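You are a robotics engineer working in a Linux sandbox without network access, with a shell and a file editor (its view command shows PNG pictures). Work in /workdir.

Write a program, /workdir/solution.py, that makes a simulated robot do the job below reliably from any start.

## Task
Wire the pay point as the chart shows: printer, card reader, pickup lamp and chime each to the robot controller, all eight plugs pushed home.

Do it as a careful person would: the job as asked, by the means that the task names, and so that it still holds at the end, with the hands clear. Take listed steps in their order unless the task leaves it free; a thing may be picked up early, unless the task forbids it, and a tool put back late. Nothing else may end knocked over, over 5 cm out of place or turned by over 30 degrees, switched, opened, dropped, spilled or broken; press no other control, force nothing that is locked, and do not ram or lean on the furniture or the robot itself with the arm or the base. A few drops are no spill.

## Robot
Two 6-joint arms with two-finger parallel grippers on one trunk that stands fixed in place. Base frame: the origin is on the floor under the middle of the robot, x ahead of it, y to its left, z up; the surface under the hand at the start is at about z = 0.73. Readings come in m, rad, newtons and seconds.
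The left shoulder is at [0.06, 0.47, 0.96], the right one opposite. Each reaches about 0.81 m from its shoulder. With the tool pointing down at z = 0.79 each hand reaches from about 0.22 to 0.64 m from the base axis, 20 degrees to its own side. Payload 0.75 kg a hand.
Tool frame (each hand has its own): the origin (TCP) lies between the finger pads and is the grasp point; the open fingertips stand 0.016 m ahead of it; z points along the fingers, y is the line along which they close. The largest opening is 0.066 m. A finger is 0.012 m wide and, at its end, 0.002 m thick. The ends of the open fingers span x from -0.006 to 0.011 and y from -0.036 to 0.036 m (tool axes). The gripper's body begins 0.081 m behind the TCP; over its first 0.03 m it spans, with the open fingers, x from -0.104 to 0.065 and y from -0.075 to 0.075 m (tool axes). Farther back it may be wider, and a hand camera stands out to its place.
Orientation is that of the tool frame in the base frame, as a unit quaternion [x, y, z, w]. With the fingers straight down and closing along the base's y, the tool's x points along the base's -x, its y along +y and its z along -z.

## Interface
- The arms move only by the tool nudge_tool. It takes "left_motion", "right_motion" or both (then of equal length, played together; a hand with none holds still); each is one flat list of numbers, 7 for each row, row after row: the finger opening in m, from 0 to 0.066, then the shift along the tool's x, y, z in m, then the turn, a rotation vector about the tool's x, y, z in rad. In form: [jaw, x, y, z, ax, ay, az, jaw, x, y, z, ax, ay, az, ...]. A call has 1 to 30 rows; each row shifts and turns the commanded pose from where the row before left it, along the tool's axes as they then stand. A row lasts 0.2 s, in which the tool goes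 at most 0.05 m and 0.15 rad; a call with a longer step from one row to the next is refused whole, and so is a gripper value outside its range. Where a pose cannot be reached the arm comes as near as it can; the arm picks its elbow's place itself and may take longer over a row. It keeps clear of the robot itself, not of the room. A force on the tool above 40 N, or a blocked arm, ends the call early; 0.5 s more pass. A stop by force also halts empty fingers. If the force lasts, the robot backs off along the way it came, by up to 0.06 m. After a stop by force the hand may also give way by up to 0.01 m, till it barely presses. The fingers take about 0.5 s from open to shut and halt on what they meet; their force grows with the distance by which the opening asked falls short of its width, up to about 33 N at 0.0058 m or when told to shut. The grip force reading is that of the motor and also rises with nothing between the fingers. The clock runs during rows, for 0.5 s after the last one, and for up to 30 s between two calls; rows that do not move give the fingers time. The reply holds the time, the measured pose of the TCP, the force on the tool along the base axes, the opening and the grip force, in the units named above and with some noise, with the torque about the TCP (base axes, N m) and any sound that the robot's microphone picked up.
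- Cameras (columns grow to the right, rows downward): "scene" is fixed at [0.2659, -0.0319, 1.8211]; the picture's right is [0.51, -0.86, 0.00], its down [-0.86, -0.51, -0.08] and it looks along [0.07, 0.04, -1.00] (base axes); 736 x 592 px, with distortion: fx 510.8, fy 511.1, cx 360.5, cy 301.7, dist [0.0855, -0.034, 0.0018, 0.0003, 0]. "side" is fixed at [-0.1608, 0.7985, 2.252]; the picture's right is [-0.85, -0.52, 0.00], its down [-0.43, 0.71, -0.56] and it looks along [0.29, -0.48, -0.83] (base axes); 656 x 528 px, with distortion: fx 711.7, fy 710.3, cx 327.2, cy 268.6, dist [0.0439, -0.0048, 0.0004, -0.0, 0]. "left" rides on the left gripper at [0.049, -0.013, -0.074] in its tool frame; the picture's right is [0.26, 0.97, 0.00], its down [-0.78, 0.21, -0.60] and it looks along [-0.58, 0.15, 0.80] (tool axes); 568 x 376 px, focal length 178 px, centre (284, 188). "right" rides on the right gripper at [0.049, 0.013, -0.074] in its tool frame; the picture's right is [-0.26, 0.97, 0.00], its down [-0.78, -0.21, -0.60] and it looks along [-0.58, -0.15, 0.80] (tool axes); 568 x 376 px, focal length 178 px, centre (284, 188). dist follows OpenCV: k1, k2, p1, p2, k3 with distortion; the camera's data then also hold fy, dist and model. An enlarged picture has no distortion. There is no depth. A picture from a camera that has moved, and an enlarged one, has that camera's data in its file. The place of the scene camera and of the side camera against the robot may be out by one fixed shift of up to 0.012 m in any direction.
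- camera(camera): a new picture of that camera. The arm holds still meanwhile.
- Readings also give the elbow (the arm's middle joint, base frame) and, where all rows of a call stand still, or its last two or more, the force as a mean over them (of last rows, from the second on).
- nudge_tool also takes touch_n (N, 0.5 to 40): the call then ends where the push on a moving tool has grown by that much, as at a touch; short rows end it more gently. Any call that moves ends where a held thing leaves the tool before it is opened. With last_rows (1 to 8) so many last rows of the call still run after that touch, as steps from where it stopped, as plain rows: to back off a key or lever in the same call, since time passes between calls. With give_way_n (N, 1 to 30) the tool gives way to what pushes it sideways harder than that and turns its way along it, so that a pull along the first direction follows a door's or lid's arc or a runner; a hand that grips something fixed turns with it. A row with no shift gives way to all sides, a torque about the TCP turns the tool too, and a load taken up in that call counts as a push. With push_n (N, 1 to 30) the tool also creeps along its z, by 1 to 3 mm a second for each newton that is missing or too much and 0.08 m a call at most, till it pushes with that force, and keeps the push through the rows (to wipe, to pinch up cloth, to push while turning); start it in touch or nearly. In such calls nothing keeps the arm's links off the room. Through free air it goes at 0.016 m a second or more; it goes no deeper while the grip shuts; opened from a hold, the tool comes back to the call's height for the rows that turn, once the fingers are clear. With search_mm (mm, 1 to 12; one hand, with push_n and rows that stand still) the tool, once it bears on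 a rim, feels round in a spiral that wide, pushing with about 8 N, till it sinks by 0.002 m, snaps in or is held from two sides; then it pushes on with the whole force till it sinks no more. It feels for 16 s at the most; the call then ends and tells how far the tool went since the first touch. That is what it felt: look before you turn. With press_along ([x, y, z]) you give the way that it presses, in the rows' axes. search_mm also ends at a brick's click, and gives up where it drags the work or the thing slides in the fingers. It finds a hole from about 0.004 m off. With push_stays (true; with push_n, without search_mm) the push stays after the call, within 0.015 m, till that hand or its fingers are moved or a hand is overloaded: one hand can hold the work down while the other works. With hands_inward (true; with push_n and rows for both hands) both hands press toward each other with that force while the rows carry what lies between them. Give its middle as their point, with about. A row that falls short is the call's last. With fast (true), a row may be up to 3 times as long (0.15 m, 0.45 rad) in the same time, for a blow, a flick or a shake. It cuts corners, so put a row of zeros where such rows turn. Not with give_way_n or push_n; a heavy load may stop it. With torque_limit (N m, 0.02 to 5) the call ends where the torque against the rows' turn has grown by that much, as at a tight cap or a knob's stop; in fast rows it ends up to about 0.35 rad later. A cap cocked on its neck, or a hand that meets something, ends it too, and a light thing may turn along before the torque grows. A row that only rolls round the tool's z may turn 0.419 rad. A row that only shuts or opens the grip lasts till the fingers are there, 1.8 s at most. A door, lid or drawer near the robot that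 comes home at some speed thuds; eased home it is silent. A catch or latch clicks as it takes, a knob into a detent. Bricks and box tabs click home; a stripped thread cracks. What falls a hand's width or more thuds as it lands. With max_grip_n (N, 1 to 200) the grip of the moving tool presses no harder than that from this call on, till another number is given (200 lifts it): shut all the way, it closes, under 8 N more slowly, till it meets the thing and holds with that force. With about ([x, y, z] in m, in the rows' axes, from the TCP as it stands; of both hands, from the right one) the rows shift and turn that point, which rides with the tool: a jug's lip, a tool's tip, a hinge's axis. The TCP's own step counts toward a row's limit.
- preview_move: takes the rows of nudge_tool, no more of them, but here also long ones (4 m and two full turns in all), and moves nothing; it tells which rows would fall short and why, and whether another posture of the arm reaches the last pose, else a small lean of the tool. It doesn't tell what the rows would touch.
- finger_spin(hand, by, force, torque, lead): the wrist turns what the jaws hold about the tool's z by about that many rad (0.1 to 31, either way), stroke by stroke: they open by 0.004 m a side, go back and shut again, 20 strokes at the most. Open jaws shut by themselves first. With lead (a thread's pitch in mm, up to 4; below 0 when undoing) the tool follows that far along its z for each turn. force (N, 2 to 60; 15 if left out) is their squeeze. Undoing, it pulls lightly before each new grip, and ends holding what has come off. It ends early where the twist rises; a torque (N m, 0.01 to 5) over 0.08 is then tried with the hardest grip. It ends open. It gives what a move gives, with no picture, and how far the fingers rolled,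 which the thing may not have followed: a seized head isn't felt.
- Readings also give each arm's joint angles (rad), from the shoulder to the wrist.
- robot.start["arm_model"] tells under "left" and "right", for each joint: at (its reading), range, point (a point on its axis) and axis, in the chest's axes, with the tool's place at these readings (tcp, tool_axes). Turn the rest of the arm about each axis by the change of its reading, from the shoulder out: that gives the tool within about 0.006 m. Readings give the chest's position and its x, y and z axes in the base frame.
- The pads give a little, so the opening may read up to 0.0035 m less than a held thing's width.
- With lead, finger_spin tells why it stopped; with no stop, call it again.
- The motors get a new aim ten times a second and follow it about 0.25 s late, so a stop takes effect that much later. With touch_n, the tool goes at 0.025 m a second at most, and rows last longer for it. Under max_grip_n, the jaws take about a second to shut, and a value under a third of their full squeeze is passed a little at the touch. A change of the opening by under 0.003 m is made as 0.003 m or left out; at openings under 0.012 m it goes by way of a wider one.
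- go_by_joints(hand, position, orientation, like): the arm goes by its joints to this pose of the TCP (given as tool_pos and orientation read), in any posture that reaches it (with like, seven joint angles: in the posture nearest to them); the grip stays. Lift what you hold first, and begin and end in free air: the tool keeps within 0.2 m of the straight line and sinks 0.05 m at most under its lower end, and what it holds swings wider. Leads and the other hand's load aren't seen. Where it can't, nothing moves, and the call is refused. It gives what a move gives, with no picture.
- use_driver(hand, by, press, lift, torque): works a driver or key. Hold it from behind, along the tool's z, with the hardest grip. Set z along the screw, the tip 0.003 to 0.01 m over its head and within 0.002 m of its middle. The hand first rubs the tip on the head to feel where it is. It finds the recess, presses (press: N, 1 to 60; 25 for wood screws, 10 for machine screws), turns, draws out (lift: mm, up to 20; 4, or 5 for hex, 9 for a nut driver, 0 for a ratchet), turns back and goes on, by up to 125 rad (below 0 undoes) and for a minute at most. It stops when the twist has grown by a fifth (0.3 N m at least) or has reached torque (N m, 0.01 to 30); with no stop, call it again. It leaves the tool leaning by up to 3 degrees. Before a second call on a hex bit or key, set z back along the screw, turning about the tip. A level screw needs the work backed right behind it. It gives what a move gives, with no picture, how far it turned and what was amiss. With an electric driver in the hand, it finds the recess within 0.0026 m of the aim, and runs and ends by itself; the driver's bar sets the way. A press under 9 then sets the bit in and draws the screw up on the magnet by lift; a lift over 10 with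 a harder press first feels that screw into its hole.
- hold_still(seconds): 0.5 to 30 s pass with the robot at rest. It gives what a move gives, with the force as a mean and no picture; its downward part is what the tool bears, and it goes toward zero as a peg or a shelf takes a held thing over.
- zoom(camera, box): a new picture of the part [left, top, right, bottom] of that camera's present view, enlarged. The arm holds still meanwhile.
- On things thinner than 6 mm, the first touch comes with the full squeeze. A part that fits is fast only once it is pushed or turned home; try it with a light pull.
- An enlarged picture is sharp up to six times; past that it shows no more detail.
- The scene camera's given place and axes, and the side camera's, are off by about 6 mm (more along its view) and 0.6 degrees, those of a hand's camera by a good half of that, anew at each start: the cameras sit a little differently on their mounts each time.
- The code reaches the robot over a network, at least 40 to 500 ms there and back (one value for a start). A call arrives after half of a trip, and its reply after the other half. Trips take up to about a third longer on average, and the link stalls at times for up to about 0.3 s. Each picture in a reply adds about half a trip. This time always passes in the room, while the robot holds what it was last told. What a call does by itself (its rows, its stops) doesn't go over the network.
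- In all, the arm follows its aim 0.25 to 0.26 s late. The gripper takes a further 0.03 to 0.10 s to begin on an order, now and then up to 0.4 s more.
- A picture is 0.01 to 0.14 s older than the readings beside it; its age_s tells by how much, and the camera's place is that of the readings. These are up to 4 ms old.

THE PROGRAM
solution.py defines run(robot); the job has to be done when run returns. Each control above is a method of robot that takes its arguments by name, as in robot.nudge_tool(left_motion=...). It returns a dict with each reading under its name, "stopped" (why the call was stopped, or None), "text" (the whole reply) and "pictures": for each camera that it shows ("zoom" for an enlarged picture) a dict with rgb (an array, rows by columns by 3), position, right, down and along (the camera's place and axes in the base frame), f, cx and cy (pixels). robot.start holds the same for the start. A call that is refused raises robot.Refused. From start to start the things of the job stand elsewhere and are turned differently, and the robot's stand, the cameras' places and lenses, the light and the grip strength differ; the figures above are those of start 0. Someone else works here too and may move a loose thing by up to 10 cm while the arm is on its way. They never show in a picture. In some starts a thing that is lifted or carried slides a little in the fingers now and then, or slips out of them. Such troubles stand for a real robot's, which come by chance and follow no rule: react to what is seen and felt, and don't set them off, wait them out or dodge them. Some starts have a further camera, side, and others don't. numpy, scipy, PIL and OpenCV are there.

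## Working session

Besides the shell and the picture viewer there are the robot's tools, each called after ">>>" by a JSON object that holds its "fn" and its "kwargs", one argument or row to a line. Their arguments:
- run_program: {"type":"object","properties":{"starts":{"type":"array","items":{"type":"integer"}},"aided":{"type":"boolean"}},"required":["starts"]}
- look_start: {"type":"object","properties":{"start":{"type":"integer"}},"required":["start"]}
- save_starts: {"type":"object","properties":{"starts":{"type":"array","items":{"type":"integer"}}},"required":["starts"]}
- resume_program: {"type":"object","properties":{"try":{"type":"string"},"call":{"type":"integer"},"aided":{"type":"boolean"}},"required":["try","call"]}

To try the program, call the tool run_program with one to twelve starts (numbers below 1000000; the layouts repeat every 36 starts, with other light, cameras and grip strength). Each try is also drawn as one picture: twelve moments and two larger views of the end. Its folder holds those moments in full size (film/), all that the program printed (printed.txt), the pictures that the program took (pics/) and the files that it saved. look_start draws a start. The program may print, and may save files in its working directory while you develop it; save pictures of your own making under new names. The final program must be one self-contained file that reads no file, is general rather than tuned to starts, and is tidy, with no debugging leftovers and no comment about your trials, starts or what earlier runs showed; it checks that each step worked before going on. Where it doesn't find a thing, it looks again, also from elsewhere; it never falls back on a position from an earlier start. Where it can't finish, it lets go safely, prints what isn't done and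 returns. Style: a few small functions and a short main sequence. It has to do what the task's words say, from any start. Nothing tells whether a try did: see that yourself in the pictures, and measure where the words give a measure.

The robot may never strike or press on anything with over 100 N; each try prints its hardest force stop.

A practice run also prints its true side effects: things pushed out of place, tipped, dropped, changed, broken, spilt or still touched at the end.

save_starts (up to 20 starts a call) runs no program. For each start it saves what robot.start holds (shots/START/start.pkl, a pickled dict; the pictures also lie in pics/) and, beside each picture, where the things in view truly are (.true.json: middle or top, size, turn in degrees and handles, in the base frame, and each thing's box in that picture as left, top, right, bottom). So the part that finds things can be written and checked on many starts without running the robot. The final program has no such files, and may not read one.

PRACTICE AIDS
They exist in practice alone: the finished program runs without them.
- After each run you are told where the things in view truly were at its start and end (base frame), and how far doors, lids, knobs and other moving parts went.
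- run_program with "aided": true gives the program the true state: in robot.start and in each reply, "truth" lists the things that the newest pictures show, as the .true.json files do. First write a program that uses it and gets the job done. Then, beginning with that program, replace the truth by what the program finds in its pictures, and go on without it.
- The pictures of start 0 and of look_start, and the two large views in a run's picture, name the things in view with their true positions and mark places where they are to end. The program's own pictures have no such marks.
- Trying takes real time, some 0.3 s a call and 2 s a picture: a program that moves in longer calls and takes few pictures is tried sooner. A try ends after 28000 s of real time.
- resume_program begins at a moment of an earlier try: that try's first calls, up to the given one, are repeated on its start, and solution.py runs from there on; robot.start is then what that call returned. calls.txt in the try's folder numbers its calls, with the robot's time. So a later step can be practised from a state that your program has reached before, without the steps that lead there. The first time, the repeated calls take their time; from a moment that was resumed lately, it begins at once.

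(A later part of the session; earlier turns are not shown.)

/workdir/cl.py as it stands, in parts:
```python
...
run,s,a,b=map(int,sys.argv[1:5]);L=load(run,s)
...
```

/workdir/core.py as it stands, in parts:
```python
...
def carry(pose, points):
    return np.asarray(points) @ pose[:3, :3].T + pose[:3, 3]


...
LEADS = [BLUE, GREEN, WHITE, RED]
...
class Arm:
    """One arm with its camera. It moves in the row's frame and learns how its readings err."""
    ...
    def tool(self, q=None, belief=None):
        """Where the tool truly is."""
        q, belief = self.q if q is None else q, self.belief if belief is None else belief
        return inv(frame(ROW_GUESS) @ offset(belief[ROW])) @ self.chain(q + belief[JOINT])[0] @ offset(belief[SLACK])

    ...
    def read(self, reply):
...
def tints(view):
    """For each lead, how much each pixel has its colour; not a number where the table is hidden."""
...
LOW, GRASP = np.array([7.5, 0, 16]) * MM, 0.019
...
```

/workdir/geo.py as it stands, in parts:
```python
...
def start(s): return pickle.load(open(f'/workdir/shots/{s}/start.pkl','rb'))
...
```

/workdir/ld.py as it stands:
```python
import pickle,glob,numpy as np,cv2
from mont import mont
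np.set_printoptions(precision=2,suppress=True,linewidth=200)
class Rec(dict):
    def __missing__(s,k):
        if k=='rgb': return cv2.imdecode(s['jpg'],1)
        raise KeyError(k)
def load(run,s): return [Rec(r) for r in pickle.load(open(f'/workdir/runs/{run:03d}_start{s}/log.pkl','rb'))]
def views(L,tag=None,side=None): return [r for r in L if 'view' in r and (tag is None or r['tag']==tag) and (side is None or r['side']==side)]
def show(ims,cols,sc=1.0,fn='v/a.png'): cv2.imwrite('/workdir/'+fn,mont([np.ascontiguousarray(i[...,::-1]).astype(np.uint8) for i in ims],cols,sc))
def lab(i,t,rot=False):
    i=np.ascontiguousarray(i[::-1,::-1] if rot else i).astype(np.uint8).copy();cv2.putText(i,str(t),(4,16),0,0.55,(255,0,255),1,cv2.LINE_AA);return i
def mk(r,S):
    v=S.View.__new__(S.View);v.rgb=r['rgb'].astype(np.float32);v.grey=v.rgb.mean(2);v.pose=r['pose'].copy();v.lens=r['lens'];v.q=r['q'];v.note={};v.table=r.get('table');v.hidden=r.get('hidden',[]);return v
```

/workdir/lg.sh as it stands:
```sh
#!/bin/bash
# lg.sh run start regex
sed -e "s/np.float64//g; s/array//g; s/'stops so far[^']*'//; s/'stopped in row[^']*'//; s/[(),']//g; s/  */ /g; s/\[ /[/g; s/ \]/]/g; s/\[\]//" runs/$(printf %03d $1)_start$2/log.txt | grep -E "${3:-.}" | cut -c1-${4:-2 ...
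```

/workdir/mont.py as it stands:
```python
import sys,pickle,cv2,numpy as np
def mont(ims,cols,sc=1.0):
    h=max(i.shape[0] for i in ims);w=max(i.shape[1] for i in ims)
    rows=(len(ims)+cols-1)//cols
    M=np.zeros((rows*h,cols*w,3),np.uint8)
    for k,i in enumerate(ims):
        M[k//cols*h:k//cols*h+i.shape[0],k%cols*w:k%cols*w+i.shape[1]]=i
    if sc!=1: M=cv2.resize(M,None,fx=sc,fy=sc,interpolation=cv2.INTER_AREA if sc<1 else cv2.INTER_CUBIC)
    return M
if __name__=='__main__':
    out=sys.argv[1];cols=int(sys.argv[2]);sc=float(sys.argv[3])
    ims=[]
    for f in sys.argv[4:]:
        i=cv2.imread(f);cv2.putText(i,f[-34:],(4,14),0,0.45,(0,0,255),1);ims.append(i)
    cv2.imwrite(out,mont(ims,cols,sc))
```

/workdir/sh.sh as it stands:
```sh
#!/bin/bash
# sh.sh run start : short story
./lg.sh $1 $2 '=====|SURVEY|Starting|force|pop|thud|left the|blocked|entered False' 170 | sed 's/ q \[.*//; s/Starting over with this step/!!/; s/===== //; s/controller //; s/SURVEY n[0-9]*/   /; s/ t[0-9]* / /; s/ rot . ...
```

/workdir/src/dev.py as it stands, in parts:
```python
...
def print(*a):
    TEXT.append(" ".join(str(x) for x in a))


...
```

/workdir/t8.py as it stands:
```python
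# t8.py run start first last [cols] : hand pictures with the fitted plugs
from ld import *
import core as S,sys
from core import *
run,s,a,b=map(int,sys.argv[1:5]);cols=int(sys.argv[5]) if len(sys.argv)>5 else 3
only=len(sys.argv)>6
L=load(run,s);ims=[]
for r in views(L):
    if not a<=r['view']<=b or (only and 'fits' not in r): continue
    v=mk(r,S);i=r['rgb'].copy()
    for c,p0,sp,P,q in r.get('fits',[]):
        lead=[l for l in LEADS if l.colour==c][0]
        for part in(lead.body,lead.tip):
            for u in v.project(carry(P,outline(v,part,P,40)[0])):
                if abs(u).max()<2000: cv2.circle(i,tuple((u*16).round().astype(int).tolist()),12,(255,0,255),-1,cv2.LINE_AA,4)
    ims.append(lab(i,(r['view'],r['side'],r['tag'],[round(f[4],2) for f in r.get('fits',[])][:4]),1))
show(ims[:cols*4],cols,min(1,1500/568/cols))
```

```bash
cd /workdir; ./sh.sh 16 111 130 | grep -v "^ *$" | uniq -c | head -24; grep -c DRAW runs/016_start111/log.txt; grep -A1 DRAW runs/016_start111/log.txt | sort | uniq -c | sort -rn | head -5; for s in 124 130 128; do echo "--- $s"; ./sh.sh 16 $s 130 | grep -B3 -A2 -E "STOP|!!"; done; python t20.py 16 | head -14; python t10.py 16 111:0,111:12
```

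```text
      1     b:-66 177 11-36 16 13 g:-93 -50 0-95 -216 0 w:-91 267 10-115 429 6 r:82 -253 -746 -415 -12
      1 !!: there is no stretch of the red cable to take it by.
      1     b:-36 15 9-66 178 10 g:-93 -51 -1-95 -217 -1 w:-91 266 7-115 429 8 r:46 -415 -1382 -253 -9
      1 !!: there is no stretch of the red cable to take it by.
      1     b:-36 15 12-66 178 11 g:-93 -50 0-94 -216 0 w:-115 430 8-91 267 8 r:46 -415 -1382 -253 -8
      1 !!: there is no stretch of the red cable to take it by.
      1     b:-36 16 14-66 177 10 g:-95 -217 -2-94 -52 0 w:-115 430 8-90 266 7 r:46 -415 -1282 -253 -9
      1 !!: there is no stretch of the red cable to take it by.
      1     b:-66 177 10-36 15 10 g:-93 -50 0-95 -216 -1 w:-115 430 8-91 266 8 r:46 -415 -1382 -253 -8
      1 relay n84 L white -91 266 8 -165 86 0 tilt 10
      1     b:-66 177 10-36 16 11 g:-93 -50 0-95 -217 -1 w:-137 395 45-164 73 -17 r:45 -415 -1282 -253 -8
      1 !!: there is no stretch of the red cable to take it by.
      1     b:-66 177 10-36 15 11 g:-93 -51 0-95 -217 0 w:-164 74 -16-136 395 45 r:46 -415 -1282 -253 -8
      1 !!: there is no stretch of the red cable to take it by.
      1     b:-66 178 10-36 16 10 g:-93 -51 -1-95 -216 -1 w:-137 396 46-164 74 -16 r:46 -415 -1381 -253 -8
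      1 !!: there is no stretch of the red cable to take it by.
      1     b:-66 177 10-36 16 13 g:-92 -51 0-95 -216 0 w:-137 396 46-164 73 -16 r:45 -415 -1482 -253 -8
      1 !!: there is no stretch of the red cable to take it by.
      1     b:-66 177 10-36 15 11 g:-93 -50 0-95 -216 0 w:-137 396 45-164 73 -16 r:46 -415 -1234 -414 -25
      1 !!: there is no stretch of the red cable to take it by.
      1     b:-66 177 9-36 17 14 g:-93 -51 0-95 -217 -1 w:-137 395 45-164 73 -16 r:46 -415 -1382 -253 -8
      1 !!: there is no stretch of the red cable to take it by.
      1     b:-66 178 10-36 15 10 g:-94 -51 0-95 -217 -1 w:-137 396 46-164 74 -16 r:46 -415 -1233 -414 -25
      1 relay n186 R green -95 -217 -1 -130 -287 0 tilt 10
30
     29 Starting over with this step: there is no stretch of the red cable to take it by.
     29 --
      6 DRAW controller LAMP (82 -253 -8)
      5 DRAW lamp POWER (46 -415 -12)
      5 DRAW controller LAMP (82 -253 -9)
--- 124
relay n104 R red -61 -111 -18 -130 -26 0 tilt 10
    b:-76 38 18-127 196 18 g:-47 -45 7-25 -207 7 w:-197 103 -19-85 386 32 r:-133 -247 -22C-130 -23 0
relay n134 R green -25 -207 7 -95 -317 0 tilt 26
!!: something is under the R fingers.
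 STOP 146 stopped in row 1 R hand: the force on the tool passed its limit at 40 N the readings are from after the
    b:-76 38 18-127 195 18 g:-25 -208 7-47 -44 7 w:-197 103 -19-84 384 30 r:-133 -247 -22C-130 -23 0
relay n155 R green -47 -44 7 -95 -138 0 tilt 10
--
plug_in n460 R red -153 -255 -17 lamp POWER tilt 22
    g:-95 -131 26 w:-125 45 -13 r:-130 -19 14
plug_in n510 R green -95 -131 26 SOUND tilt 22
 STOP 522 stopped in row 1 R hand: the force on the tool passed its limit at 41 N the readings are from after the
    w:-126 45 -14 r:-130 -18 16
plug_in n564 R red -130 -18 16 LAMP tilt 22
--- 130
tug n285 L -117 34 -100 [-0.04 -0.06 0.]
    g:-146 33 81 w:-64 163 19-189 259 22 r:-196 -89 31C
plug_in n311 R green -146 33 81 SOUND tilt 38
 STOP 325 stopped in row 1 R hand: the force on the tool passed its limit at 40 N the readings are from after the
    w:-188 260 22-64 163 21 r:-196 -88 31
plug_in n365 L white -64 163 21 PAY tilt 32
--- 128
relay n401 R red -199 -79 38 -130 -26 0 tilt 10
    w:-95 211 -17-115 163 9 r:-130 -15 16
plug_in n431 R red -130 -15 16 LAMP tilt 22
!!: the red plug has slid in the fingers.
    w:-96 211 -17-115 163 9 r:-94 -18 4
relay n477 L white -115 163 9 -130 56 0 tilt 10
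64 Counter({'search': 38, 'direct': 24, 'slid': 1, 'miss': 1})
0 0.4 Counter({'search': 15, 'direct': 14, 'slid': 1})
0.4 0.7 Counter({'search': 11, 'direct': 8, 'miss': 1})
0.7 1 Counter({'search': 7, 'direct': 1})
1 1.4 Counter({'search': 5, 'direct': 1})
1.4 9 Counter()
blue Counter({'direct': 11, 'search': 5})
white Counter({'search': 16, 'miss': 1})
red Counter({'search': 10, 'direct': 4, 'slid': 1})
green Counter({'direct': 9, 'search': 7})
016_start128 459 ('right', 'red', 'LAMP') [-3.02 -0.32  0.19] slid
016_start135 139 ('left', 'white', 'DATA') [-1.86 -0.2  -0.4 ] miss
('left', 'blue', 'NET') 16 [-2.1   0.08 -0.1 ] [0.95 0.33 0.19]
('left', 'red', 'LAMP') 1 [-1.49 -0.79  0.28] [0. 0. 0.]
111:0 | b 2/0  | g 2/0  | w 2/0  | r 1/0  | 2.8s 0.0s
111:12 | b 2/0  | g 2/0  | w 2/0  | r 1/0  | 2.5s 0.0s
```

View /workdir/v/a.png

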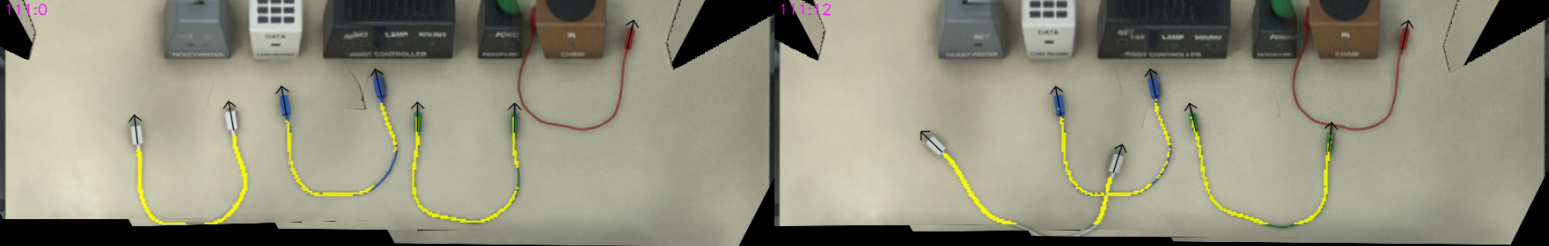

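```bash
cd /workdir && cat > t23.py <<'E'
# how strongly the cables show in the survey pictures
from ld import *
import core as S,sys,glob
from core import *
for d in sorted(glob.glob('runs/01[456]_*/log.pkl')):
    run,s=int(d[5:8]),int(d.split('start')[1].split('/')[0])
    R=views(load(run,s),'survey')[:4];out=[]
    for r in (R[0],R[2]):
        v=mk(r,S);m=tints(v);o=[]
        for l in LEADS:
            t=np.nan_to_num(m[l]);ridge=(t>=cv2.dilate(t,np.ones((1,5))))|(t>=cv2.dilate(t,np.ones((5,1))))
            thin=cv2.dilate(cv2.morphologyEx(np.uint8(t>0.25),cv2.MORPH_OPEN,np.ones((7,7))),np.ones((5,5)))==0
            x=t[ridge&thin&(t>0.15)];o.append('%.2f'%np.median(x) if len(x)>60 else ' -- ')
        out.append(r['side'][0]+' '+' '.join(o)+' T%s'%np.round(v.table).astype(int))
    print(run,s,*sorted(out))
E
python t23.py
```

```text
14 37 l 0.87 0.95 0.29  --  T[164 154 137] r 0.80 0.87 0.24 0.84 T[197 198 185]
14 39 l 0.95 0.96 0.22  --  T[164 158 137] r 0.92 1.00 0.16 0.84 T[203 186 158]
14 43 l 0.90 1.00 0.18  --  T[152 146 128] r 0.87 0.94 0.17 0.81 T[177 164 142]
14 52 l 0.97 0.94 1.00 0.92 T[180 167 142] r 0.92 0.82 0.17 0.75 T[190 178 156]
14 56 l 0.90 1.00 1.00  --  T[185 174 148] r 0.78 0.85 0.19 0.78 T[192 181 160]
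14 57 l 0.93 0.91 0.19 0.84 T[158 143 119] r 0.90 1.00 0.18 0.88 T[227 216 190]
14 58 l 0.61 0.76 0.24 0.74 T[178 168 147] r 0.77 0.86 0.19 1.00 T[186 188 172]
14 59 l 0.92 0.93 1.00  --  T[156 146 128] r 0.90 1.00 0.24 0.70 T[160 162 145]
14 63 l 0.93 0.98 0.20 1.00 T[166 160 142] r 0.93 1.00 1.00 1.00 T[197 190 166]
14 64 l 0.91 0.97 1.00 0.96 T[178 167 142] r 0.77 0.79 0.20 0.73 T[174 167 149]
14 66 l 0.88 0.94 0.31  --  T[183 174 151] r 0.97 1.00 0.19 1.00 T[182 163 135]
14 68 l 0.85 0.83 0.43  --  T[168 163 143] r 0.88 1.00 0.18 0.75 T[186 179 159]
15 102 l 0.99 0.95 0.19  --  T[178 165 141] r 0.98 1.00 0.18 0.97 T[219 205 176]
15 104 l 0.94 1.00 0.20  --  T[168 179 166] r 0.94 1.00 0.18 1.00 T[223 206 177]
15 72 l 0.89 0.83 0.19  --  T[168 162 137] r 0.94 0.95 0.22 1.00 T[230 211 180]
15 77 l 0.99 0.92 0.22 1.00 T[160 150 131] r 0.89 0.84 1.00 0.99 T[187 182 165]
15 79 l 0.93 1.00 1.00  --  T[178 166 145] r 0.92 1.00 0.17 0.96 T[209 203 183]
15 95 l 0.72 0.73 0.28  --  T[173 163 136] r 0.94 1.00 0.21 0.79 T[211 187 153]
16 109 l 0.70 0.75 0.23  --  T[159 152 131] r 0.71 0.80 0.19 0.75 T[190 179 153]
16 111 l 0.79 0.76 0.38  --  T[147 147 130] r 0.75 0.81 0.19 0.50 T[172 172 153]
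16 115 l 0.80 0.98 0.29  --  T[156 149 127] r 0.87 0.96 0.19 0.91 T[196 179 151]
16 124 l 0.93 0.79 0.19 0.69 T[168 156 135] r 0.88 0.75 0.20 0.67 T[230 216 190]
16 128 l 0.85 0.99 1.00  --  T[171 162 141] r 0.64 0.69 0.28 0.68 T[189 182 159]
16 129 l 0.75 0.76 0.20 0.41 T[181 170 139] r 0.94 1.00 0.29 1.00 T[218 199 172]
16 130 l 0.70 0.84 0.33 0.93 T[176 162 139] r 0.76 0.89 0.18 1.00 T[190 180 158]
16 135 l 0.66 0.67 0.20 0.97 T[156 144 121] r 0.66 0.71 0.38 0.80 T[231 212 179]
```

```bash
cd /workdir && cat cl.py | head -20; python cl.py 16 124 141 147; python cl.py 16 124 517 524; python cl.py 16 130 320 327; python t8.py 16 124 139 145 4 1; cp v/a.png v/b.png;python t8.py 16 124 512 526 4 1; cp v/a.png v/c.png; python t8.py 16 130 314 329 4 1; python - <<'E'
import cv2,numpy as np
I=[cv2.imread('v/%s.png'%c) for c in 'bca'];w=max(i.shape[1] for i in I)
cv2.imwrite('v/a.png',np.concatenate([np.pad(i[:248],((0,0),(0,w-i.shape[1]),(0,0))) for i in I]))
E
```

```text
# cl.py run start a b : calls with tool pose in the row frame
from ld import *
import core as S,sys,geo
from core import *
run,s,a,b=map(int,sys.argv[1:5]);L=load(run,s)
class R_: start=geo.start(s%36)
A={k:Arm(R_,k,None) for k in('left','right')}
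for r in L:
    if 'view' in r: A[r['side']].belief=r['belief']
    if r.get('call')=='nudge_tool' and a<=r['n']<=b:
        side=[k for k in A if k+'_motion' in r['args']][0];x=A[side];x.read(r['reply']);T=x.tool();rows=np.reshape(r['args'][side+'_motion'],(-1,7))
        print(r['n'],'t%d'%r['reply']['time_s'],side[0],len(rows),'low',(carry(T,LOW)*1000).round(0),'hd %d tilt %d'%(np.degrees(np.arctan2(-T[0,1],T[1,1])),np.degrees(np.arccos(-T[2,2]))),'q',x.q[2:5].round(2),'F',x.wrench[:3].round(0),'w%.0f'%(x.width*1000),(r['reply']['stopped'] or '')[:60])
142 t373 r 3 low [ -40. -209.    7.] hd 8 tilt 26 q [ 1.82 -0.6   0.35] F [-2. -2.  2.] w30 
143 t374 r 2 low [ -40. -209.    2.] hd 8 tilt 25 q [ 1.82 -0.6   0.34] F [-7. -3. 10.] w30 
144 t375 r 2 low [ -39. -209.    1.] hd 8 tilt 26 q [ 1.82 -0.63  0.34] F [-13.  -5.  18.] w30 
145 t376 r 2 low [ -39. -208.    1.] hd 8 tilt 26 q [ 1.82 -0.63  0.34] F [-16.  -7.  26.] w29 
146 t378 r 3 low [ -39. -214.    2.] hd 8 tilt 26 q [ 1.82 -0.64  0.34] F [-2. -1.  1.] w36 stopped in row 1 (right hand): the force on the tool passed 
147 t379 r 6 low [ -50. -214.   45.] hd 8 tilt 25 q [ 1.87 -0.52  0.43] F [ 2.  0. -2.] w47 
518 t1182 r 2 low [-111. -140.    7.] hd 28 tilt 22 q [ 1.89 -0.28  0.35] F [-1. -1.  1.] w30 
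519 t1183 r 2 low [-110. -140.    2.] hd 28 tilt 21 q [ 1.88 -0.27  0.34] F [-7. -4. 10.] w30 
520 t1184 r 2 low [-110. -140.    2.] hd 27 tilt 21 q [ 1.88 -0.3   0.34] F [-12.  -6.  17.] w30 
521 t1185 r 2 low [-110. -140.    2.] hd 27 tilt 22 q [ 1.89 -0.29  0.33] F [-16. -10.  29.] w30 
522 t1186 r 3 low [-103. -144.    2.] hd 27 tilt 23 q [ 1.89 -0.29  0.31] F [2. 1. 3.] w11 stopped in row 1 (right hand): the force on the tool passed 
523 t1188 r 6 low [-135. -164.    4.] hd 27 tilt 21 q [ 2.03 -0.38  0.27] F [ 2.  0. -3.] w11 
524 t1190 r 7 low [-139. -167.   70.] hd 26 tilt 21 q [ 2.04 -0.24  0.44] F [-1.  0. -1.] w11 
321 t678 r 3 low [-150.   16.   10.] hd 81 tilt 37 q [1.23 0.66 0.49] F [-2. -2.  1.] w30 
322 t679 r 2 low [-147.   16.    2.] hd 81 tilt 38 q [1.23 0.67 0.46] F [-2. -3.  3.] w30 
323 t680 r 2 low [-147.   16.    2.] hd 81 tilt 38 q [1.23 0.68 0.48] F [-3. -4.  4.] w30 
324 t681 r 2 low [-147.   17.    2.] hd 81 tilt 38 q [1.22 0.67 0.48] F [-4. -6.  7.] w30 
325 t682 r 3 low [-150.   20.    2.] hd 81 tilt 38 q [1.22 0.68 0.47] F [-1. -1.  2.] w11 stopped in row 1 (right hand): the force on the tool passed 
326 t684 r 8 low [-160.  -16.    3.] hd 81 tilt 37 q [1.41 0.83 0.44] F [ 2.  2. -2.] w11 
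327 t685 r 2 low [-155.  -15.    9.] hd 81 tilt 38 q [1.41 0.85 0.43] F [ 2.  2. -1.] w11 
```

View /workdir/v/a.png

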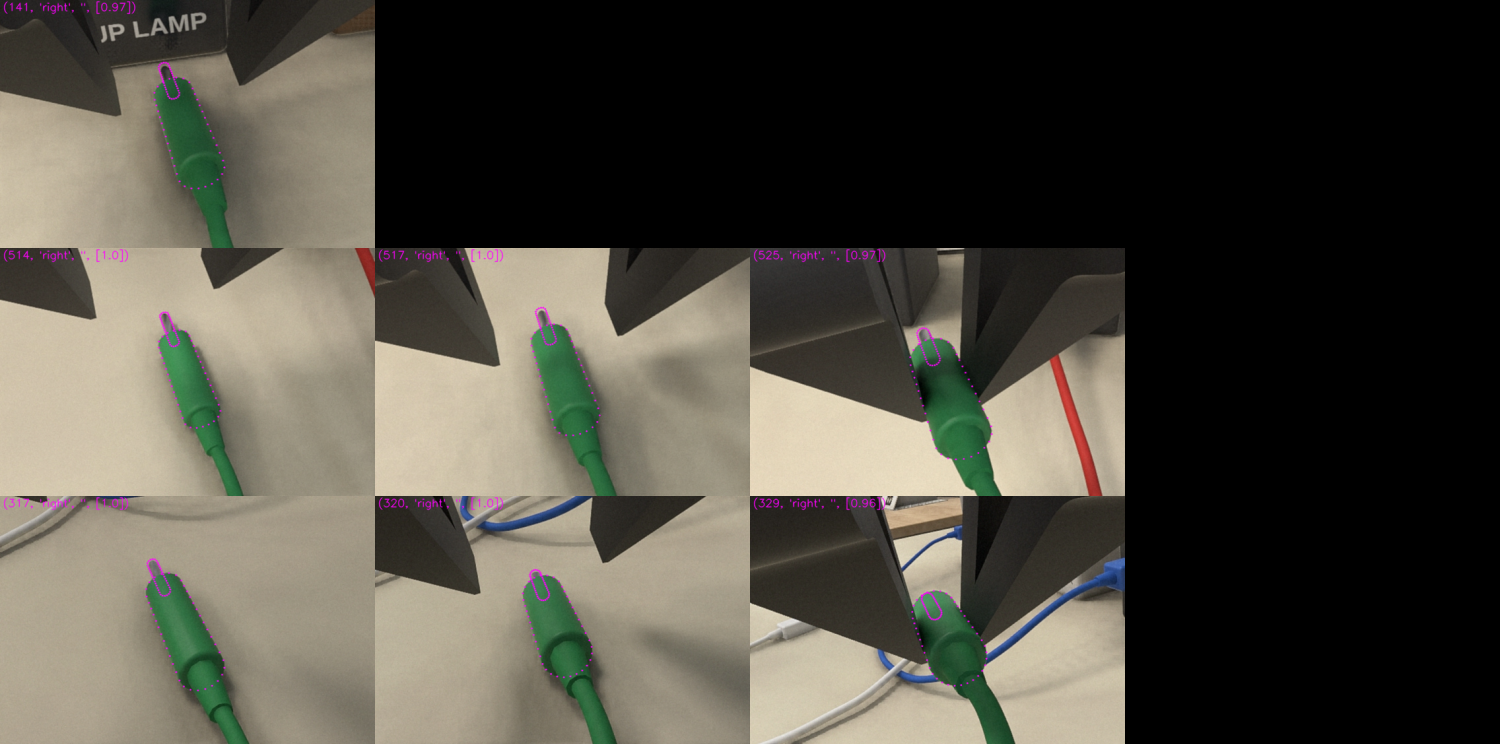

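```bash
cd /workdir && cat > t24.py <<'E'
# height and force at the pinch
from ld import *
import core as S,sys,geo,glob,collections
from core import *
class R_: start=geo.start(0)
rows=[]
for d in sorted(sum([glob.glob('runs/%03d_*/log.pkl'%int(r)) for r in sys.argv[1].split(',')],[])):
    run,s=int(d[5:8]),int(d.split('start')[1].split('/')[0]);L=load(run,s)
    A={k:Arm(R_,k,None) for k in('left','right')};prev={};fit=None;presses=0
    for r in L:
        if 'view' in r:
            A[r['side']].belief=r['belief'];presses=0
            fit=(r['fits'][-1] if 'fits' in r and r['tag']=='' else None)
        if r.get('call')=='nudge_tool':
            side=[k for k in A if k+'_motion' in r['args']][0];x=A[side];jaw=r['args'][side+'_motion'][0];presses+=1
            if jaw==0 and prev.get(side,(1,))[0]>0:
                x.read(prev[side][1]);z=carry(x.tool(),LOW)[2];F=x.wrench[2];x.read(r['reply'])
                lead=fit and [l for l in LEADS if l.colour==fit[0]][0]
                rows.append((s,r['n'],fit[0] if fit else 'cable',(carry(fit[3],-X*GRASP)[2]-lead.height/2)*1000 if fit else 0,z*1000,F,norm(x.wrench[:3]),x.wrench[2],bool(r['reply']['stopped']),presses))
            prev[side]=jaw,r['reply']
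for c in('blue','white','red','green','cable'):
    T=np.array([r[3:] for r in rows if r[2]==c],float);print(c,len(T),'plug bottom z',np.percentile(T[:,0],[0,10,50,90,100]),'low z',np.percentile(T[:,1],[0,10,50,90,100]),'Fz',np.percentile(T[:,2],[10,50,90,100]))
T=np.array([r[3:] for r in rows],float)
for a,b in((-9,2),(2,3.5),(3.5,5),(5,8),(8,12),(12,50)):
    m=(T[:,2]>=a)&(T[:,2]<b)
    if m.any(): print('Fz',a,b,m.sum(),'low z',np.percentile(T[m,1],[10,50,90]),'|F| after',np.percentile(T[m,3],[10,50,90,100]),'stops',T[m,5].sum())
E
python t24.py 15,16
```

```text
blue 40 plug bottom z [-2.39 -1.88 -0.42  0.28  2.02] low z [0.71 0.85 1.41 1.87 2.19] Fz [1.8  4.75 8.2  9.8 ]
white 51 plug bottom z [0.47 0.75 1.13 1.63 2.79] low z [0.48 1.11 1.68 2.82 4.13] Fz [0.5 1.4 3.9 6.4]
red 42 plug bottom z [-2.61 -1.77 -0.76 -0.21  0.4 ] low z [0.46 0.76 1.35 1.89 2.33] Fz [ 1.78  5.75 10.6  15.9 ]
green 33 plug bottom z [-2.86 -2.65 -1.78 -0.75  0.4 ] low z [0.36 0.49 1.23 1.94 3.48] Fz [ 4.16  6.7  10.14 28.9 ]
cable 26 plug bottom z [0. 0. 0. 0. 0.] low z [0.8  1.02 1.5  2.14 3.73] Fz [ 0.95  2.95  6.55 11.7 ]
Fz -9 2 55 low z [0.93 1.57 2.73] |F| after [1.14 2.57 4.42 7.77] stops 0.0
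Fz 2 3.5 29 low z [0.89 1.35 1.73] |F| after [1.88 3.13 5.35 6.85] stops 0.0
Fz 3.5 5 28 low z [0.78 1.14 1.68] |F| after [2.85 4.73 6.95 7.79] stops 0.0
Fz 5 8 49 low z [0.78 1.42 2.07] |F| after [ 4.44  6.39  9.6  10.96] stops 1.0
Fz 8 12 27 low z [0.86 1.48 2.29] |F| after [ 5.21  8.36 11.32 14.31] stops 0.0
Fz 12 50 4 low z [1.18 1.63 1.99] |F| after [ 5.5  12.46 14.55 14.61] stops 1.0
```

```bash
cd /workdir && ls && wc -l src/*.py && cat build.sh && cat src/e_scene.py
```

```text
B.npy
an6.py
an7.py
ba.py
build.sh
calfit.py
cl.py
core.py
core_old.py
dims.py
dyn.py
ed.py
exp1.py
fing.py
fing2.py
geo.py
jt.py
kin.py
lay.py
ld.py
lg.sh
loc1.pkl
loc1.py
model0.py
mont.py
montr.py
pics
plugm.py
reach.py
rect1.py
runs
setmodel.py
sh.sh
shots
solution.py
src
src_014
start0
stiff.py
stiff2.py
t1.py
t10.py
t11.py
t12.py
t13.py
t14.py
t15.py
t16.py
t17.py
t18.py
t19.py
t2.py
t20.py
t21.py
t22.py
t23.py
t24.py
t3.py
t4.py
t5.py
t6.py
t7.py
t8.py
t9.py
tri.py
v
vis.py
  108 src/a_geometry.py
  126 src/b_lettering.py
  114 src/c_plugs.py
  254 src/d_arm.py
   61 src/dev.py
   39 src/dev2.py
  109 src/e_scene.py
   17 src/exp2.py
   95 src/exp3.py
   39 src/exp4.py
  120 src/exp5.py
   43 src/exp6.py
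   46 src/exp7.py
   34 src/exp8.py
  111 src/f_forecast.py
  222 src/f_handling.py
  241 src/g_plan.py
   28 src/old_dev2.py
  119 src/old_handling.py
 1926 total
#!/bin/bash
# build.sh [dev|expN.py]: core.py is the final program; with an argument, solution.py gets the logging too
cd /workdir/src; cat a_geometry.py b_lettering.py c_plugs.py d_arm.py e_scene.py f_handling.py f_forecast.py g_plan.py > ../core.py
if [ -z "$1" ]; then cp ../core.py ../solution.py; elif [ "$1" = dev ]; then cat ../core.py dev.py dev2.py > ../solution.py; else cat ../core.py dev.py dev2.py $1 > ../solution.py; fi


# ---------------------------------------------------------------- the table

# Opposite corners of printer, reader, controller, lamp, the lamp's dome and chime.
BOXES = MM * np.array([[(0, 266, 0), (90, 382, 92)], [(0, 152, 0), (76, 230, 72)], [(0, -110, 0), (72, 110, 80)],
                       [(0, -228, 0), (72, -154, 73)], [(11, -216, 73), (61, -166, 129)], [(0, -365, 0), (72, -269, 78)]])
CHART = MM * np.array([(90, -400, 0), (300, 400, 300)])


def grid(*axes):
    return np.stack(np.meshgrid(*axes, indexing="ij"), -1).reshape(-1, len(axes))


def tints(view):
    """For each lead, how much each pixel has its colour; not a number where the table is hidden."""
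    smooth = cv2.GaussianBlur(view.rgb, (0, 0), 0.7)
    hidden = cv2.dilate(shade(view, view.hidden + [grid(*box.T) for box in [*BOXES, CHART]]), np.ones((3, 3)))
    maps = {lead: lead.likeness(smooth, view.table) * (1 - hidden) for lead in LEADS}
    # Metal tips and the fringe of the blue lead look white, too.
    maps[WHITE] *= 1 - cv2.dilate(maps[BLUE], np.ones((7, 7)))
    _, labels, stats, _ = cv2.connectedComponentsWithStats(np.uint8(maps[WHITE] > 0.45))
    maps[WHITE] *= (np.hypot(*stats[:, 2:4].T) > 26)[labels]
    return {lead: np.where(hidden, np.float32("nan"), image) for lead, image in maps.items()}


def find_plugs(view, lead, tint):
    """What looks like this lead's plugs, lying on the table in a picture, each with a score."""
    corner = np.array([0.12, 0.62, lead.height / 2])
    plan = view.flatten(np.nan_to_num(tint), corner, -Y * MM, -X * MM, (1240, 460))
    blobs = cv2.morphologyEx(np.uint8(plan > 0.5), cv2.MORPH_OPEN, cv2.getStructuringElement(cv2.MORPH_ELLIPSE, (9, 9)))
    _, _, stats, middles = cv2.connectedComponentsWithStats(cv2.dilate(blobs, np.ones((7, 7))))
    half, side = lead.length / 2, lead.width / 2 + 0.008
    probes = np.array([(x, y, 1) for x in np.linspace(-half, half, 5) * 0.9 for y in (-0.003, 0.003)]
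                      + [(-half - x, 0, 1.5) for x in (0.006, 0.01, 0.014, 0.018)]
                      + [(half + x, 0, -1) for x in (0.016, 0.02, 0.024)]
                      + [(x, y, -0.7) for x in (-half, 0, half) for y in (-side, side)])
    for area, (column, row) in zip(stats[1:, cv2.CC_STAT_AREA], middles[1:]):
        if 0.9 < area * MM * MM / (lead.length * lead.width) < 5:
            poses = [frame(corner - [row * MM, column * MM, 0], Z * a) for a in np.radians(np.arange(0, 360, 4))]
            points = np.array([carry(pose, probes * [1, 1, 0]) for pose in poses])
            scores = sample(plan, (corner - points)[..., 1::-1] / MM) @ probes[:, 2] / 16
            best = np.convolve(np.tile(scores, 3), np.ones(5), "same")[90:180].argmax()
            if scores[best] > 0.45:
                pose, quality = fit_plug(view, lead, poses[best] @ frame(X * half), LYING[0])
                yield scores[best] + quality, pose


class Scene:
    """The table as the hand cameras see it from above."""

    def __init__(self, views):
        self.views = [(view, tints(view)) for view in views]
        self.bold = {lead: [cv2.dilate(np.nan_to_num(maps[lead]), np.ones((4, 4))) + 0 * maps[lead] for _, maps in self.views]
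                     for lead in LEADS}
        self.plugs = {lead: self.lying(lead) for lead in LEADS}

    def shows(self, lead, points):
        """From 0 to 1, how much all the pictures that see a point have the lead's colour there."""
        values = []
        for (view, _), image in zip(self.views, self.bold[lead]):
            pixels = view.project(points).clip(0, np.subtract(view.grey.shape[::-1], 1)).round().astype(int)
            values.append(np.where(view.sees(points), image[pixels[..., 1], pixels[..., 0]], np.nan))
        return np.nan_to_num(np.fmin.reduce(values))

    def lying(self, lead):
        """The lead's plugs that lie on the table, the clearest first."""
        found, plugs = [plug for view, maps in self.views for plug in find_plugs(view, lead, maps[lead])], []
        for score, pose in sorted(found, key=lambda plug: -plug[0]):
            body = carry(pose, grid(np.arange(-27, 0, 3), [0], [0]) * MM)
            apart = all(norm(body[4] - carry(other, X * -0.015)) > 0.012 for other in plugs)
            if score > 1.15 and apart and self.shows(lead, body).mean() > 0.5:
                plugs.append(pose)
        return plugs[:2]

    def covered(self, lead, pose, back=-26, front=-4, others=LEADS):
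        """Whether another lead lies or hangs where the fingers come down beside a plug's pose."""
        side = lead.width / MM / 2 + 12
        points = carry(pose, grid(np.arange(back, front, 3), np.arange(-side, side, 3), np.arange(2, 46, 3) - lead.height / MM / 2) * MM)
        return any((self.shows(other, points) > 0.5).sum() > 5 for other in others if other is not lead)

    def breaks(self, upper, lower):
        """In how many pixels one lead breaks the line of another."""
        turns, count = np.linspace(0, np.pi, 24, endpoint=False), 0
        steps = (np.c_[np.cos(turns), np.sin(turns)][:, None] * np.arange(7, 14, 2)[:, None]).reshape(-1, 2)
        for _, maps in self.views:
            line = np.nan_to_num(maps[lower])
            above = cv2.dilate(np.nan_to_num(maps[upper]), np.ones((13, 13) if upper is WHITE else (1, 1))) > 0.5
            gaps = np.argwhere(above & (maps[lower] < 0.3) & (cv2.dilate(line, np.ones((17, 17))) > 0.5))
            if len(gaps):
                sides = [sample(line, gaps[:, None, ::-1] + way * steps).reshape(len(gaps), 24, -1).mean(-1) for way in (-1, 1)]
                count += (np.minimum(*sides).max(1) - line[tuple(gaps.T)] > 0.45).sum()
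        return count

    def pile(self):
        """The pairs of leads of which the first lies on the second."""
        counts = {pair: self.breaks(*pair) for pair in permutations(LEADS, 2)}
        return frozenset(pair for pair, count in counts.items() if count > 2 + counts[pair[::-1]] / 3)

    def cable(self, lead):
        """Poses, like those of a plug, by which the fingers would grip a bare stretch of the lead's cable."""
        points = grid(np.arange(-280, -20, 3), np.arange(-620, 620, 3), [2.5]) * MM
        points = points[self.shows(lead, points) > 0.5]
        turns = [frame(turn=Z * a) for a in np.radians(np.arange(-90, 90, 10))]
        probes = np.r_[grid(np.arange(-16, 17, 4), [0], [0]), grid([-8, 0, 8], [-12, -9, 9, 12], [0])] * MM
        values = self.shows(lead, points[:, None, None] + np.array([carry(turn, probes) for turn in turns]))
        scores = values[..., :9].mean(-1) - values[..., 9:].max(-1)
        return [frame([x, y, lead.height / 2]) @ turns[np.convolve(np.tile(row, 3), np.ones(3), "same")[18:36].argmax()]
                @ frame(X * 0.014) for (x, y, _), row in zip(points, scores) if row.max() > 0.55]
```

```bash
cd /workdir && cat src/f_handling.py
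```

```text
# ---------------------------------------------------------------- handling a plug

# The corner of a finger that comes nearest the table, and how far behind a plug's shoulder it belongs.
LOW, GRASP = np.array([7.5, 0, 16]) * MM, 0.019
SPARE = 0.018
# Heights on the way down to a grip, and the share of the joints' play that is left at each.
DESCENT = (0.05, 0.6), (0.02, 0.2)


def heading(pose):
    return np.arctan2(pose[1, 0], pose[0, 0])


def home(socket):
    """The pose of a plug that is home in this socket."""
    return frame(np.array([0, SOCKETS[socket][0], SOCKET_HEIGHT]) * MM)


def astride(lead, plug, tilt, above=0.0):
    """The tool with its fingers either side of a plug, or so far above that."""
    pose = hand_pose((0, 0, 0), heading(plug), tilt)
    pose[:3, 3] = carry(plug, -X * GRASP) + Z * (above + 0.0007 - lead.height / 2) - carry(pose, LOW)
    return pose


def sight(arm, lead, plug, spreads, least=0.55):
    """Looks closely at a plug that is not in the hand; gives its pose, or None."""
    arm.locate(arm.look([0, plug[1, 3], 0.03], 2))
    return best_fit(arm.look(carry(plug, -X * 0.012), 3.5), lead, plug, spreads, least)


def sink(arm, pose, short):
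    """Lowers the open fingers toward pose, unless the hand meets something."""
    arm.near(pose, short)
    if arm.wrench[2] > 9 and (arm.tool() - pose)[2, 3] > 0.005:
        raise Trouble(f"something is under the {arm.side} hand")


def pinch(arm, pose):
    """Lowers the fingers the last bit of the way to pose and shuts them."""
    sink(arm, frame(Z * 0.009) @ pose, 0)
    for _ in range(3):
        sink(arm, pose, 0)
        if (arm.tool() - pose)[2, 3] < (0.0035 if arm.wrench[2] > 5 else 0.001):
            break
    if (arm.tool() - pose)[2, 3] > 0.004:
        raise Trouble(f"something is under the {arm.side} fingers")
    arm.grip(0)


def check_grip(arm, lead):
    if not -0.003 < arm.width - lead.width < -0.0002:
        raise Trouble(f"the fingers do not hold the {lead.colour} plug alone")


def take(arm, lead, plug, tilt, spreads):
    """Grips a plug; gives its pose in the hand."""
    arm.jaw = lead.width + SPARE
    arm.go(frame(-X * 0.02) @ astride(lead, plug, tilt, 0.1))
    sense = arm.senses(astride(lead, plug, tilt), -Z)
    for above, short in DESCENT:
        sink(arm, astride(lead, plug, tilt, above), short * sense)
        plug = sight(arm, lead, plug, spreads)
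        if plug is None:
            raise Trouble(f"the {lead.colour} plug is not where it was seen")
    pinch(arm, astride(lead, plug, tilt))
    check_grip(arm, lead)
    held = inv(arm.tool()) @ plug
    held[:3, :3], held[1, 3] = hand_pose((0, 0, 0), 0, tilt)[:3, :3].T, 0
    return held


def lift(arm, held):
    """Draws a gripped plug back, from under what may hang over its nose, and raises it."""
    back = -0.035 * (arm.tool() @ held)[:3, 0]
    arm.go(frame([min(back[0], 0), back[1], 0.008]) @ arm.tool(), 0.02)
    x, _, z = arm.tool()[:3, 3]
    arm.go(frame([min(-0.07 - x, 0), 0, 0.09 - z]) @ arm.tool(), 0.02)


def lower(arm):
    """Brings the fingers straight down to the table."""
    for height in (0.012, 0.002):
        arm.near(frame(Z * min(height - carry(arm.tool(), LOW)[2], 0)) @ arm.tool(), 0)


def let_go(arm):
    arm.grip(min(max(arm.jaw, arm.width + SPARE), OPEN))
    arm.go(frame([-0.012, 0, 0.05]) @ arm.tool(), 0.02)


def give_up(arm):
    """Sets down what the fingers hold, clear of the devices, and takes the hand away."""
    with suppress(Trouble):
        if arm.jaw == 0 and arm.width > 0.002 and carry(arm.tool(), LOW)[2] > 0.015:
            arm.go(frame(X * min(-0.11 - arm.tool()[0, 3], 0)) @ arm.tool(), 0.02)
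            lower(arm)
    with suppress(Trouble):
        let_go(arm)


def relay(arm, lead, plug, tilt, spot):
    """Lays a plug down at another spot."""
    lift(arm, take(arm, lead, plug, tilt, LYING))
    arm.go(astride(lead, spot, tilt, 0.06), 0.025)
    lower(arm)
    let_go(arm)


def tug(arm, pose, shift):
    """Grips a cable with the tool at pose and draws it along, with the fingers above other cables."""
    arm.jaw = 0.026
    arm.go(frame([-0.02, 0, 0.1]) @ pose)
    arm.locate(arm.look([0, pose[1, 3], 0.03], 2))
    sense = arm.senses(pose, -Z)
    for above, short in DESCENT:
        sink(arm, frame(Z * above) @ pose, short * sense)
    pinch(arm, pose)
    if not 0.001 < arm.width < 0.009:
        raise Trouble("the fingers do not hold the cable alone")
    arm.go(frame(Z * 0.028) @ pose, 0.02)
    arm.go(frame(shift + Z * 0.028) @ pose, 0.015)
    lower(arm)
    let_go(arm)


class Insertion:
    """A held plug on its way into a socket. Depths are those of its tip behind the device's face."""

    def __init__(self, arm, lead, held, socket):
        self.arm, self.lead, self.home = arm, lead, home(socket)
        self.held = self.first = held
        arm.heard.clear()

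    def at(self, depth):
        return frame(X * (depth - self.lead.reach)) @ self.home @ inv(self.held)

    def tip(self):
        return carry(self.arm.tool() @ self.held, X * self.lead.reach) - self.home[:3, 3]

    def look(self, first=False):
        """Sees how the plug sits in the fingers now, and where the hand is."""
        arm, lead = self.arm, self.lead
        check_grip(arm, lead)
        view = arm.look(carry(arm.tool() @ self.held, [-0.004, 0, 0.002]), 3.6)
        tool = arm.tool(view.q)
        plug = best_fit(view, lead, tool @ self.held, HELD[first:])
        if plug is None:
            raise Trouble(f"the {lead.colour} plug does not show well in the fingers")
        view.hidden += [carry(plug, lead.body), carry(plug, lead.tip)]
        arm.locate(view)
        self.held = inv(tool) @ plug
        slip = step(self.first, self.held)
        if not -0.22 < slip[4] < 0.45 or not -0.006 < slip[0] < 0.009:
            raise Trouble(f"the {lead.colour} plug has slid in the fingers")

    def line_up(self):
        """Comes down over any cables to just before the socket."""
        arm = self.arm
        arm.go(frame(Z * 0.04) @ self.at(-0.055), 0.025)
        arm.locate(arm.look(self.home[:3, 3], 2))
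        self.look()
        sense = arm.senses(self.at(0), X)
        arm.near(frame(Z * 0.005) @ self.at(-0.028), sense)
        arm.near(self.at(-0.02), 0.4 * sense)
        arm.near(self.at(-0.014), 0.2 * sense, 0.012)
        self.look()
        for depth in (-0.006, -0.0025):
            arm.near(self.at(depth), 0, 0.012)
        if norm(self.tip()[1:]) > 0.0006:
            arm.near(self.at(-0.0015), 0, 0.012)

    def enter(self):
        """Puts the tip into the socket, feeling for it if the tip lands on the rim."""
        self.arm.near(self.at(0.0035), 0, 0.012)
        if self.tip()[0] < 0.0012 and norm(self.tip()[1:]) < 0.003:
            self.arm.play([self.arm.q] * 3, push_n=8, search_mm=3, press_along=self.held[:3, 0].tolist())
            if "snap" not in self.arm.heard:
                self.look()
        return self.tip()[0] > 0.0012 and norm(self.tip()[1:]) < 0.003 or "snap" in self.arm.heard

    def lean(self, depth, force):
        self.arm.press(self.at(depth), X * force, self.home[:3, 3])

    def push_home(self):
        """Pushes straight along the plug, harder as it resists, till it snaps in; then lets go."""
        force = 4
        while "snap" not in self.arm.heard and force < 27 and self.tip()[0] < self.lead.reach + 0.003:
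            depth = self.tip()[0]
            self.lean(depth + 0.001, force)
            force += 3 * (self.tip()[0] < depth + 0.0007)
        self.lean(self.tip()[0], 0)
        let_go(self.arm)


def plug_in(arm, lead, plug, tilt, socket):
    insertion = Insertion(arm, lead, take(arm, lead, plug, tilt, LYING), socket)
    lift(arm, insertion.held)
    insertion.look(first=True)
    for _ in range(3):
        insertion.line_up()
        if insertion.enter():
            return insertion.push_home()
        arm.go(frame(-X * 0.015) @ arm.tool(), 0.012)
    raise Trouble(f"the {lead.colour} plug does not find {socket}")


def push_again(arm, lead, plug, tilt, socket):
    Insertion(arm, lead, take(arm, lead, plug, tilt, PLUGGED), socket).push_home()


def inspect(arm, lead, socket):
    """The pose of the plug that is in this socket, or None."""
    arm.jaw = OPEN
    for back, tilt in ((0.025, 0.2), (0.035, 0.5)):
        arm.go(frame(-X * back) @ astride(lead, home(socket), tilt, 0.05))
        plug = sight(arm, lead, frame(-X * 0.002) @ home(socket), PLUGGED, 0.65)
        if plug is not None:
            return plug
    return None
```

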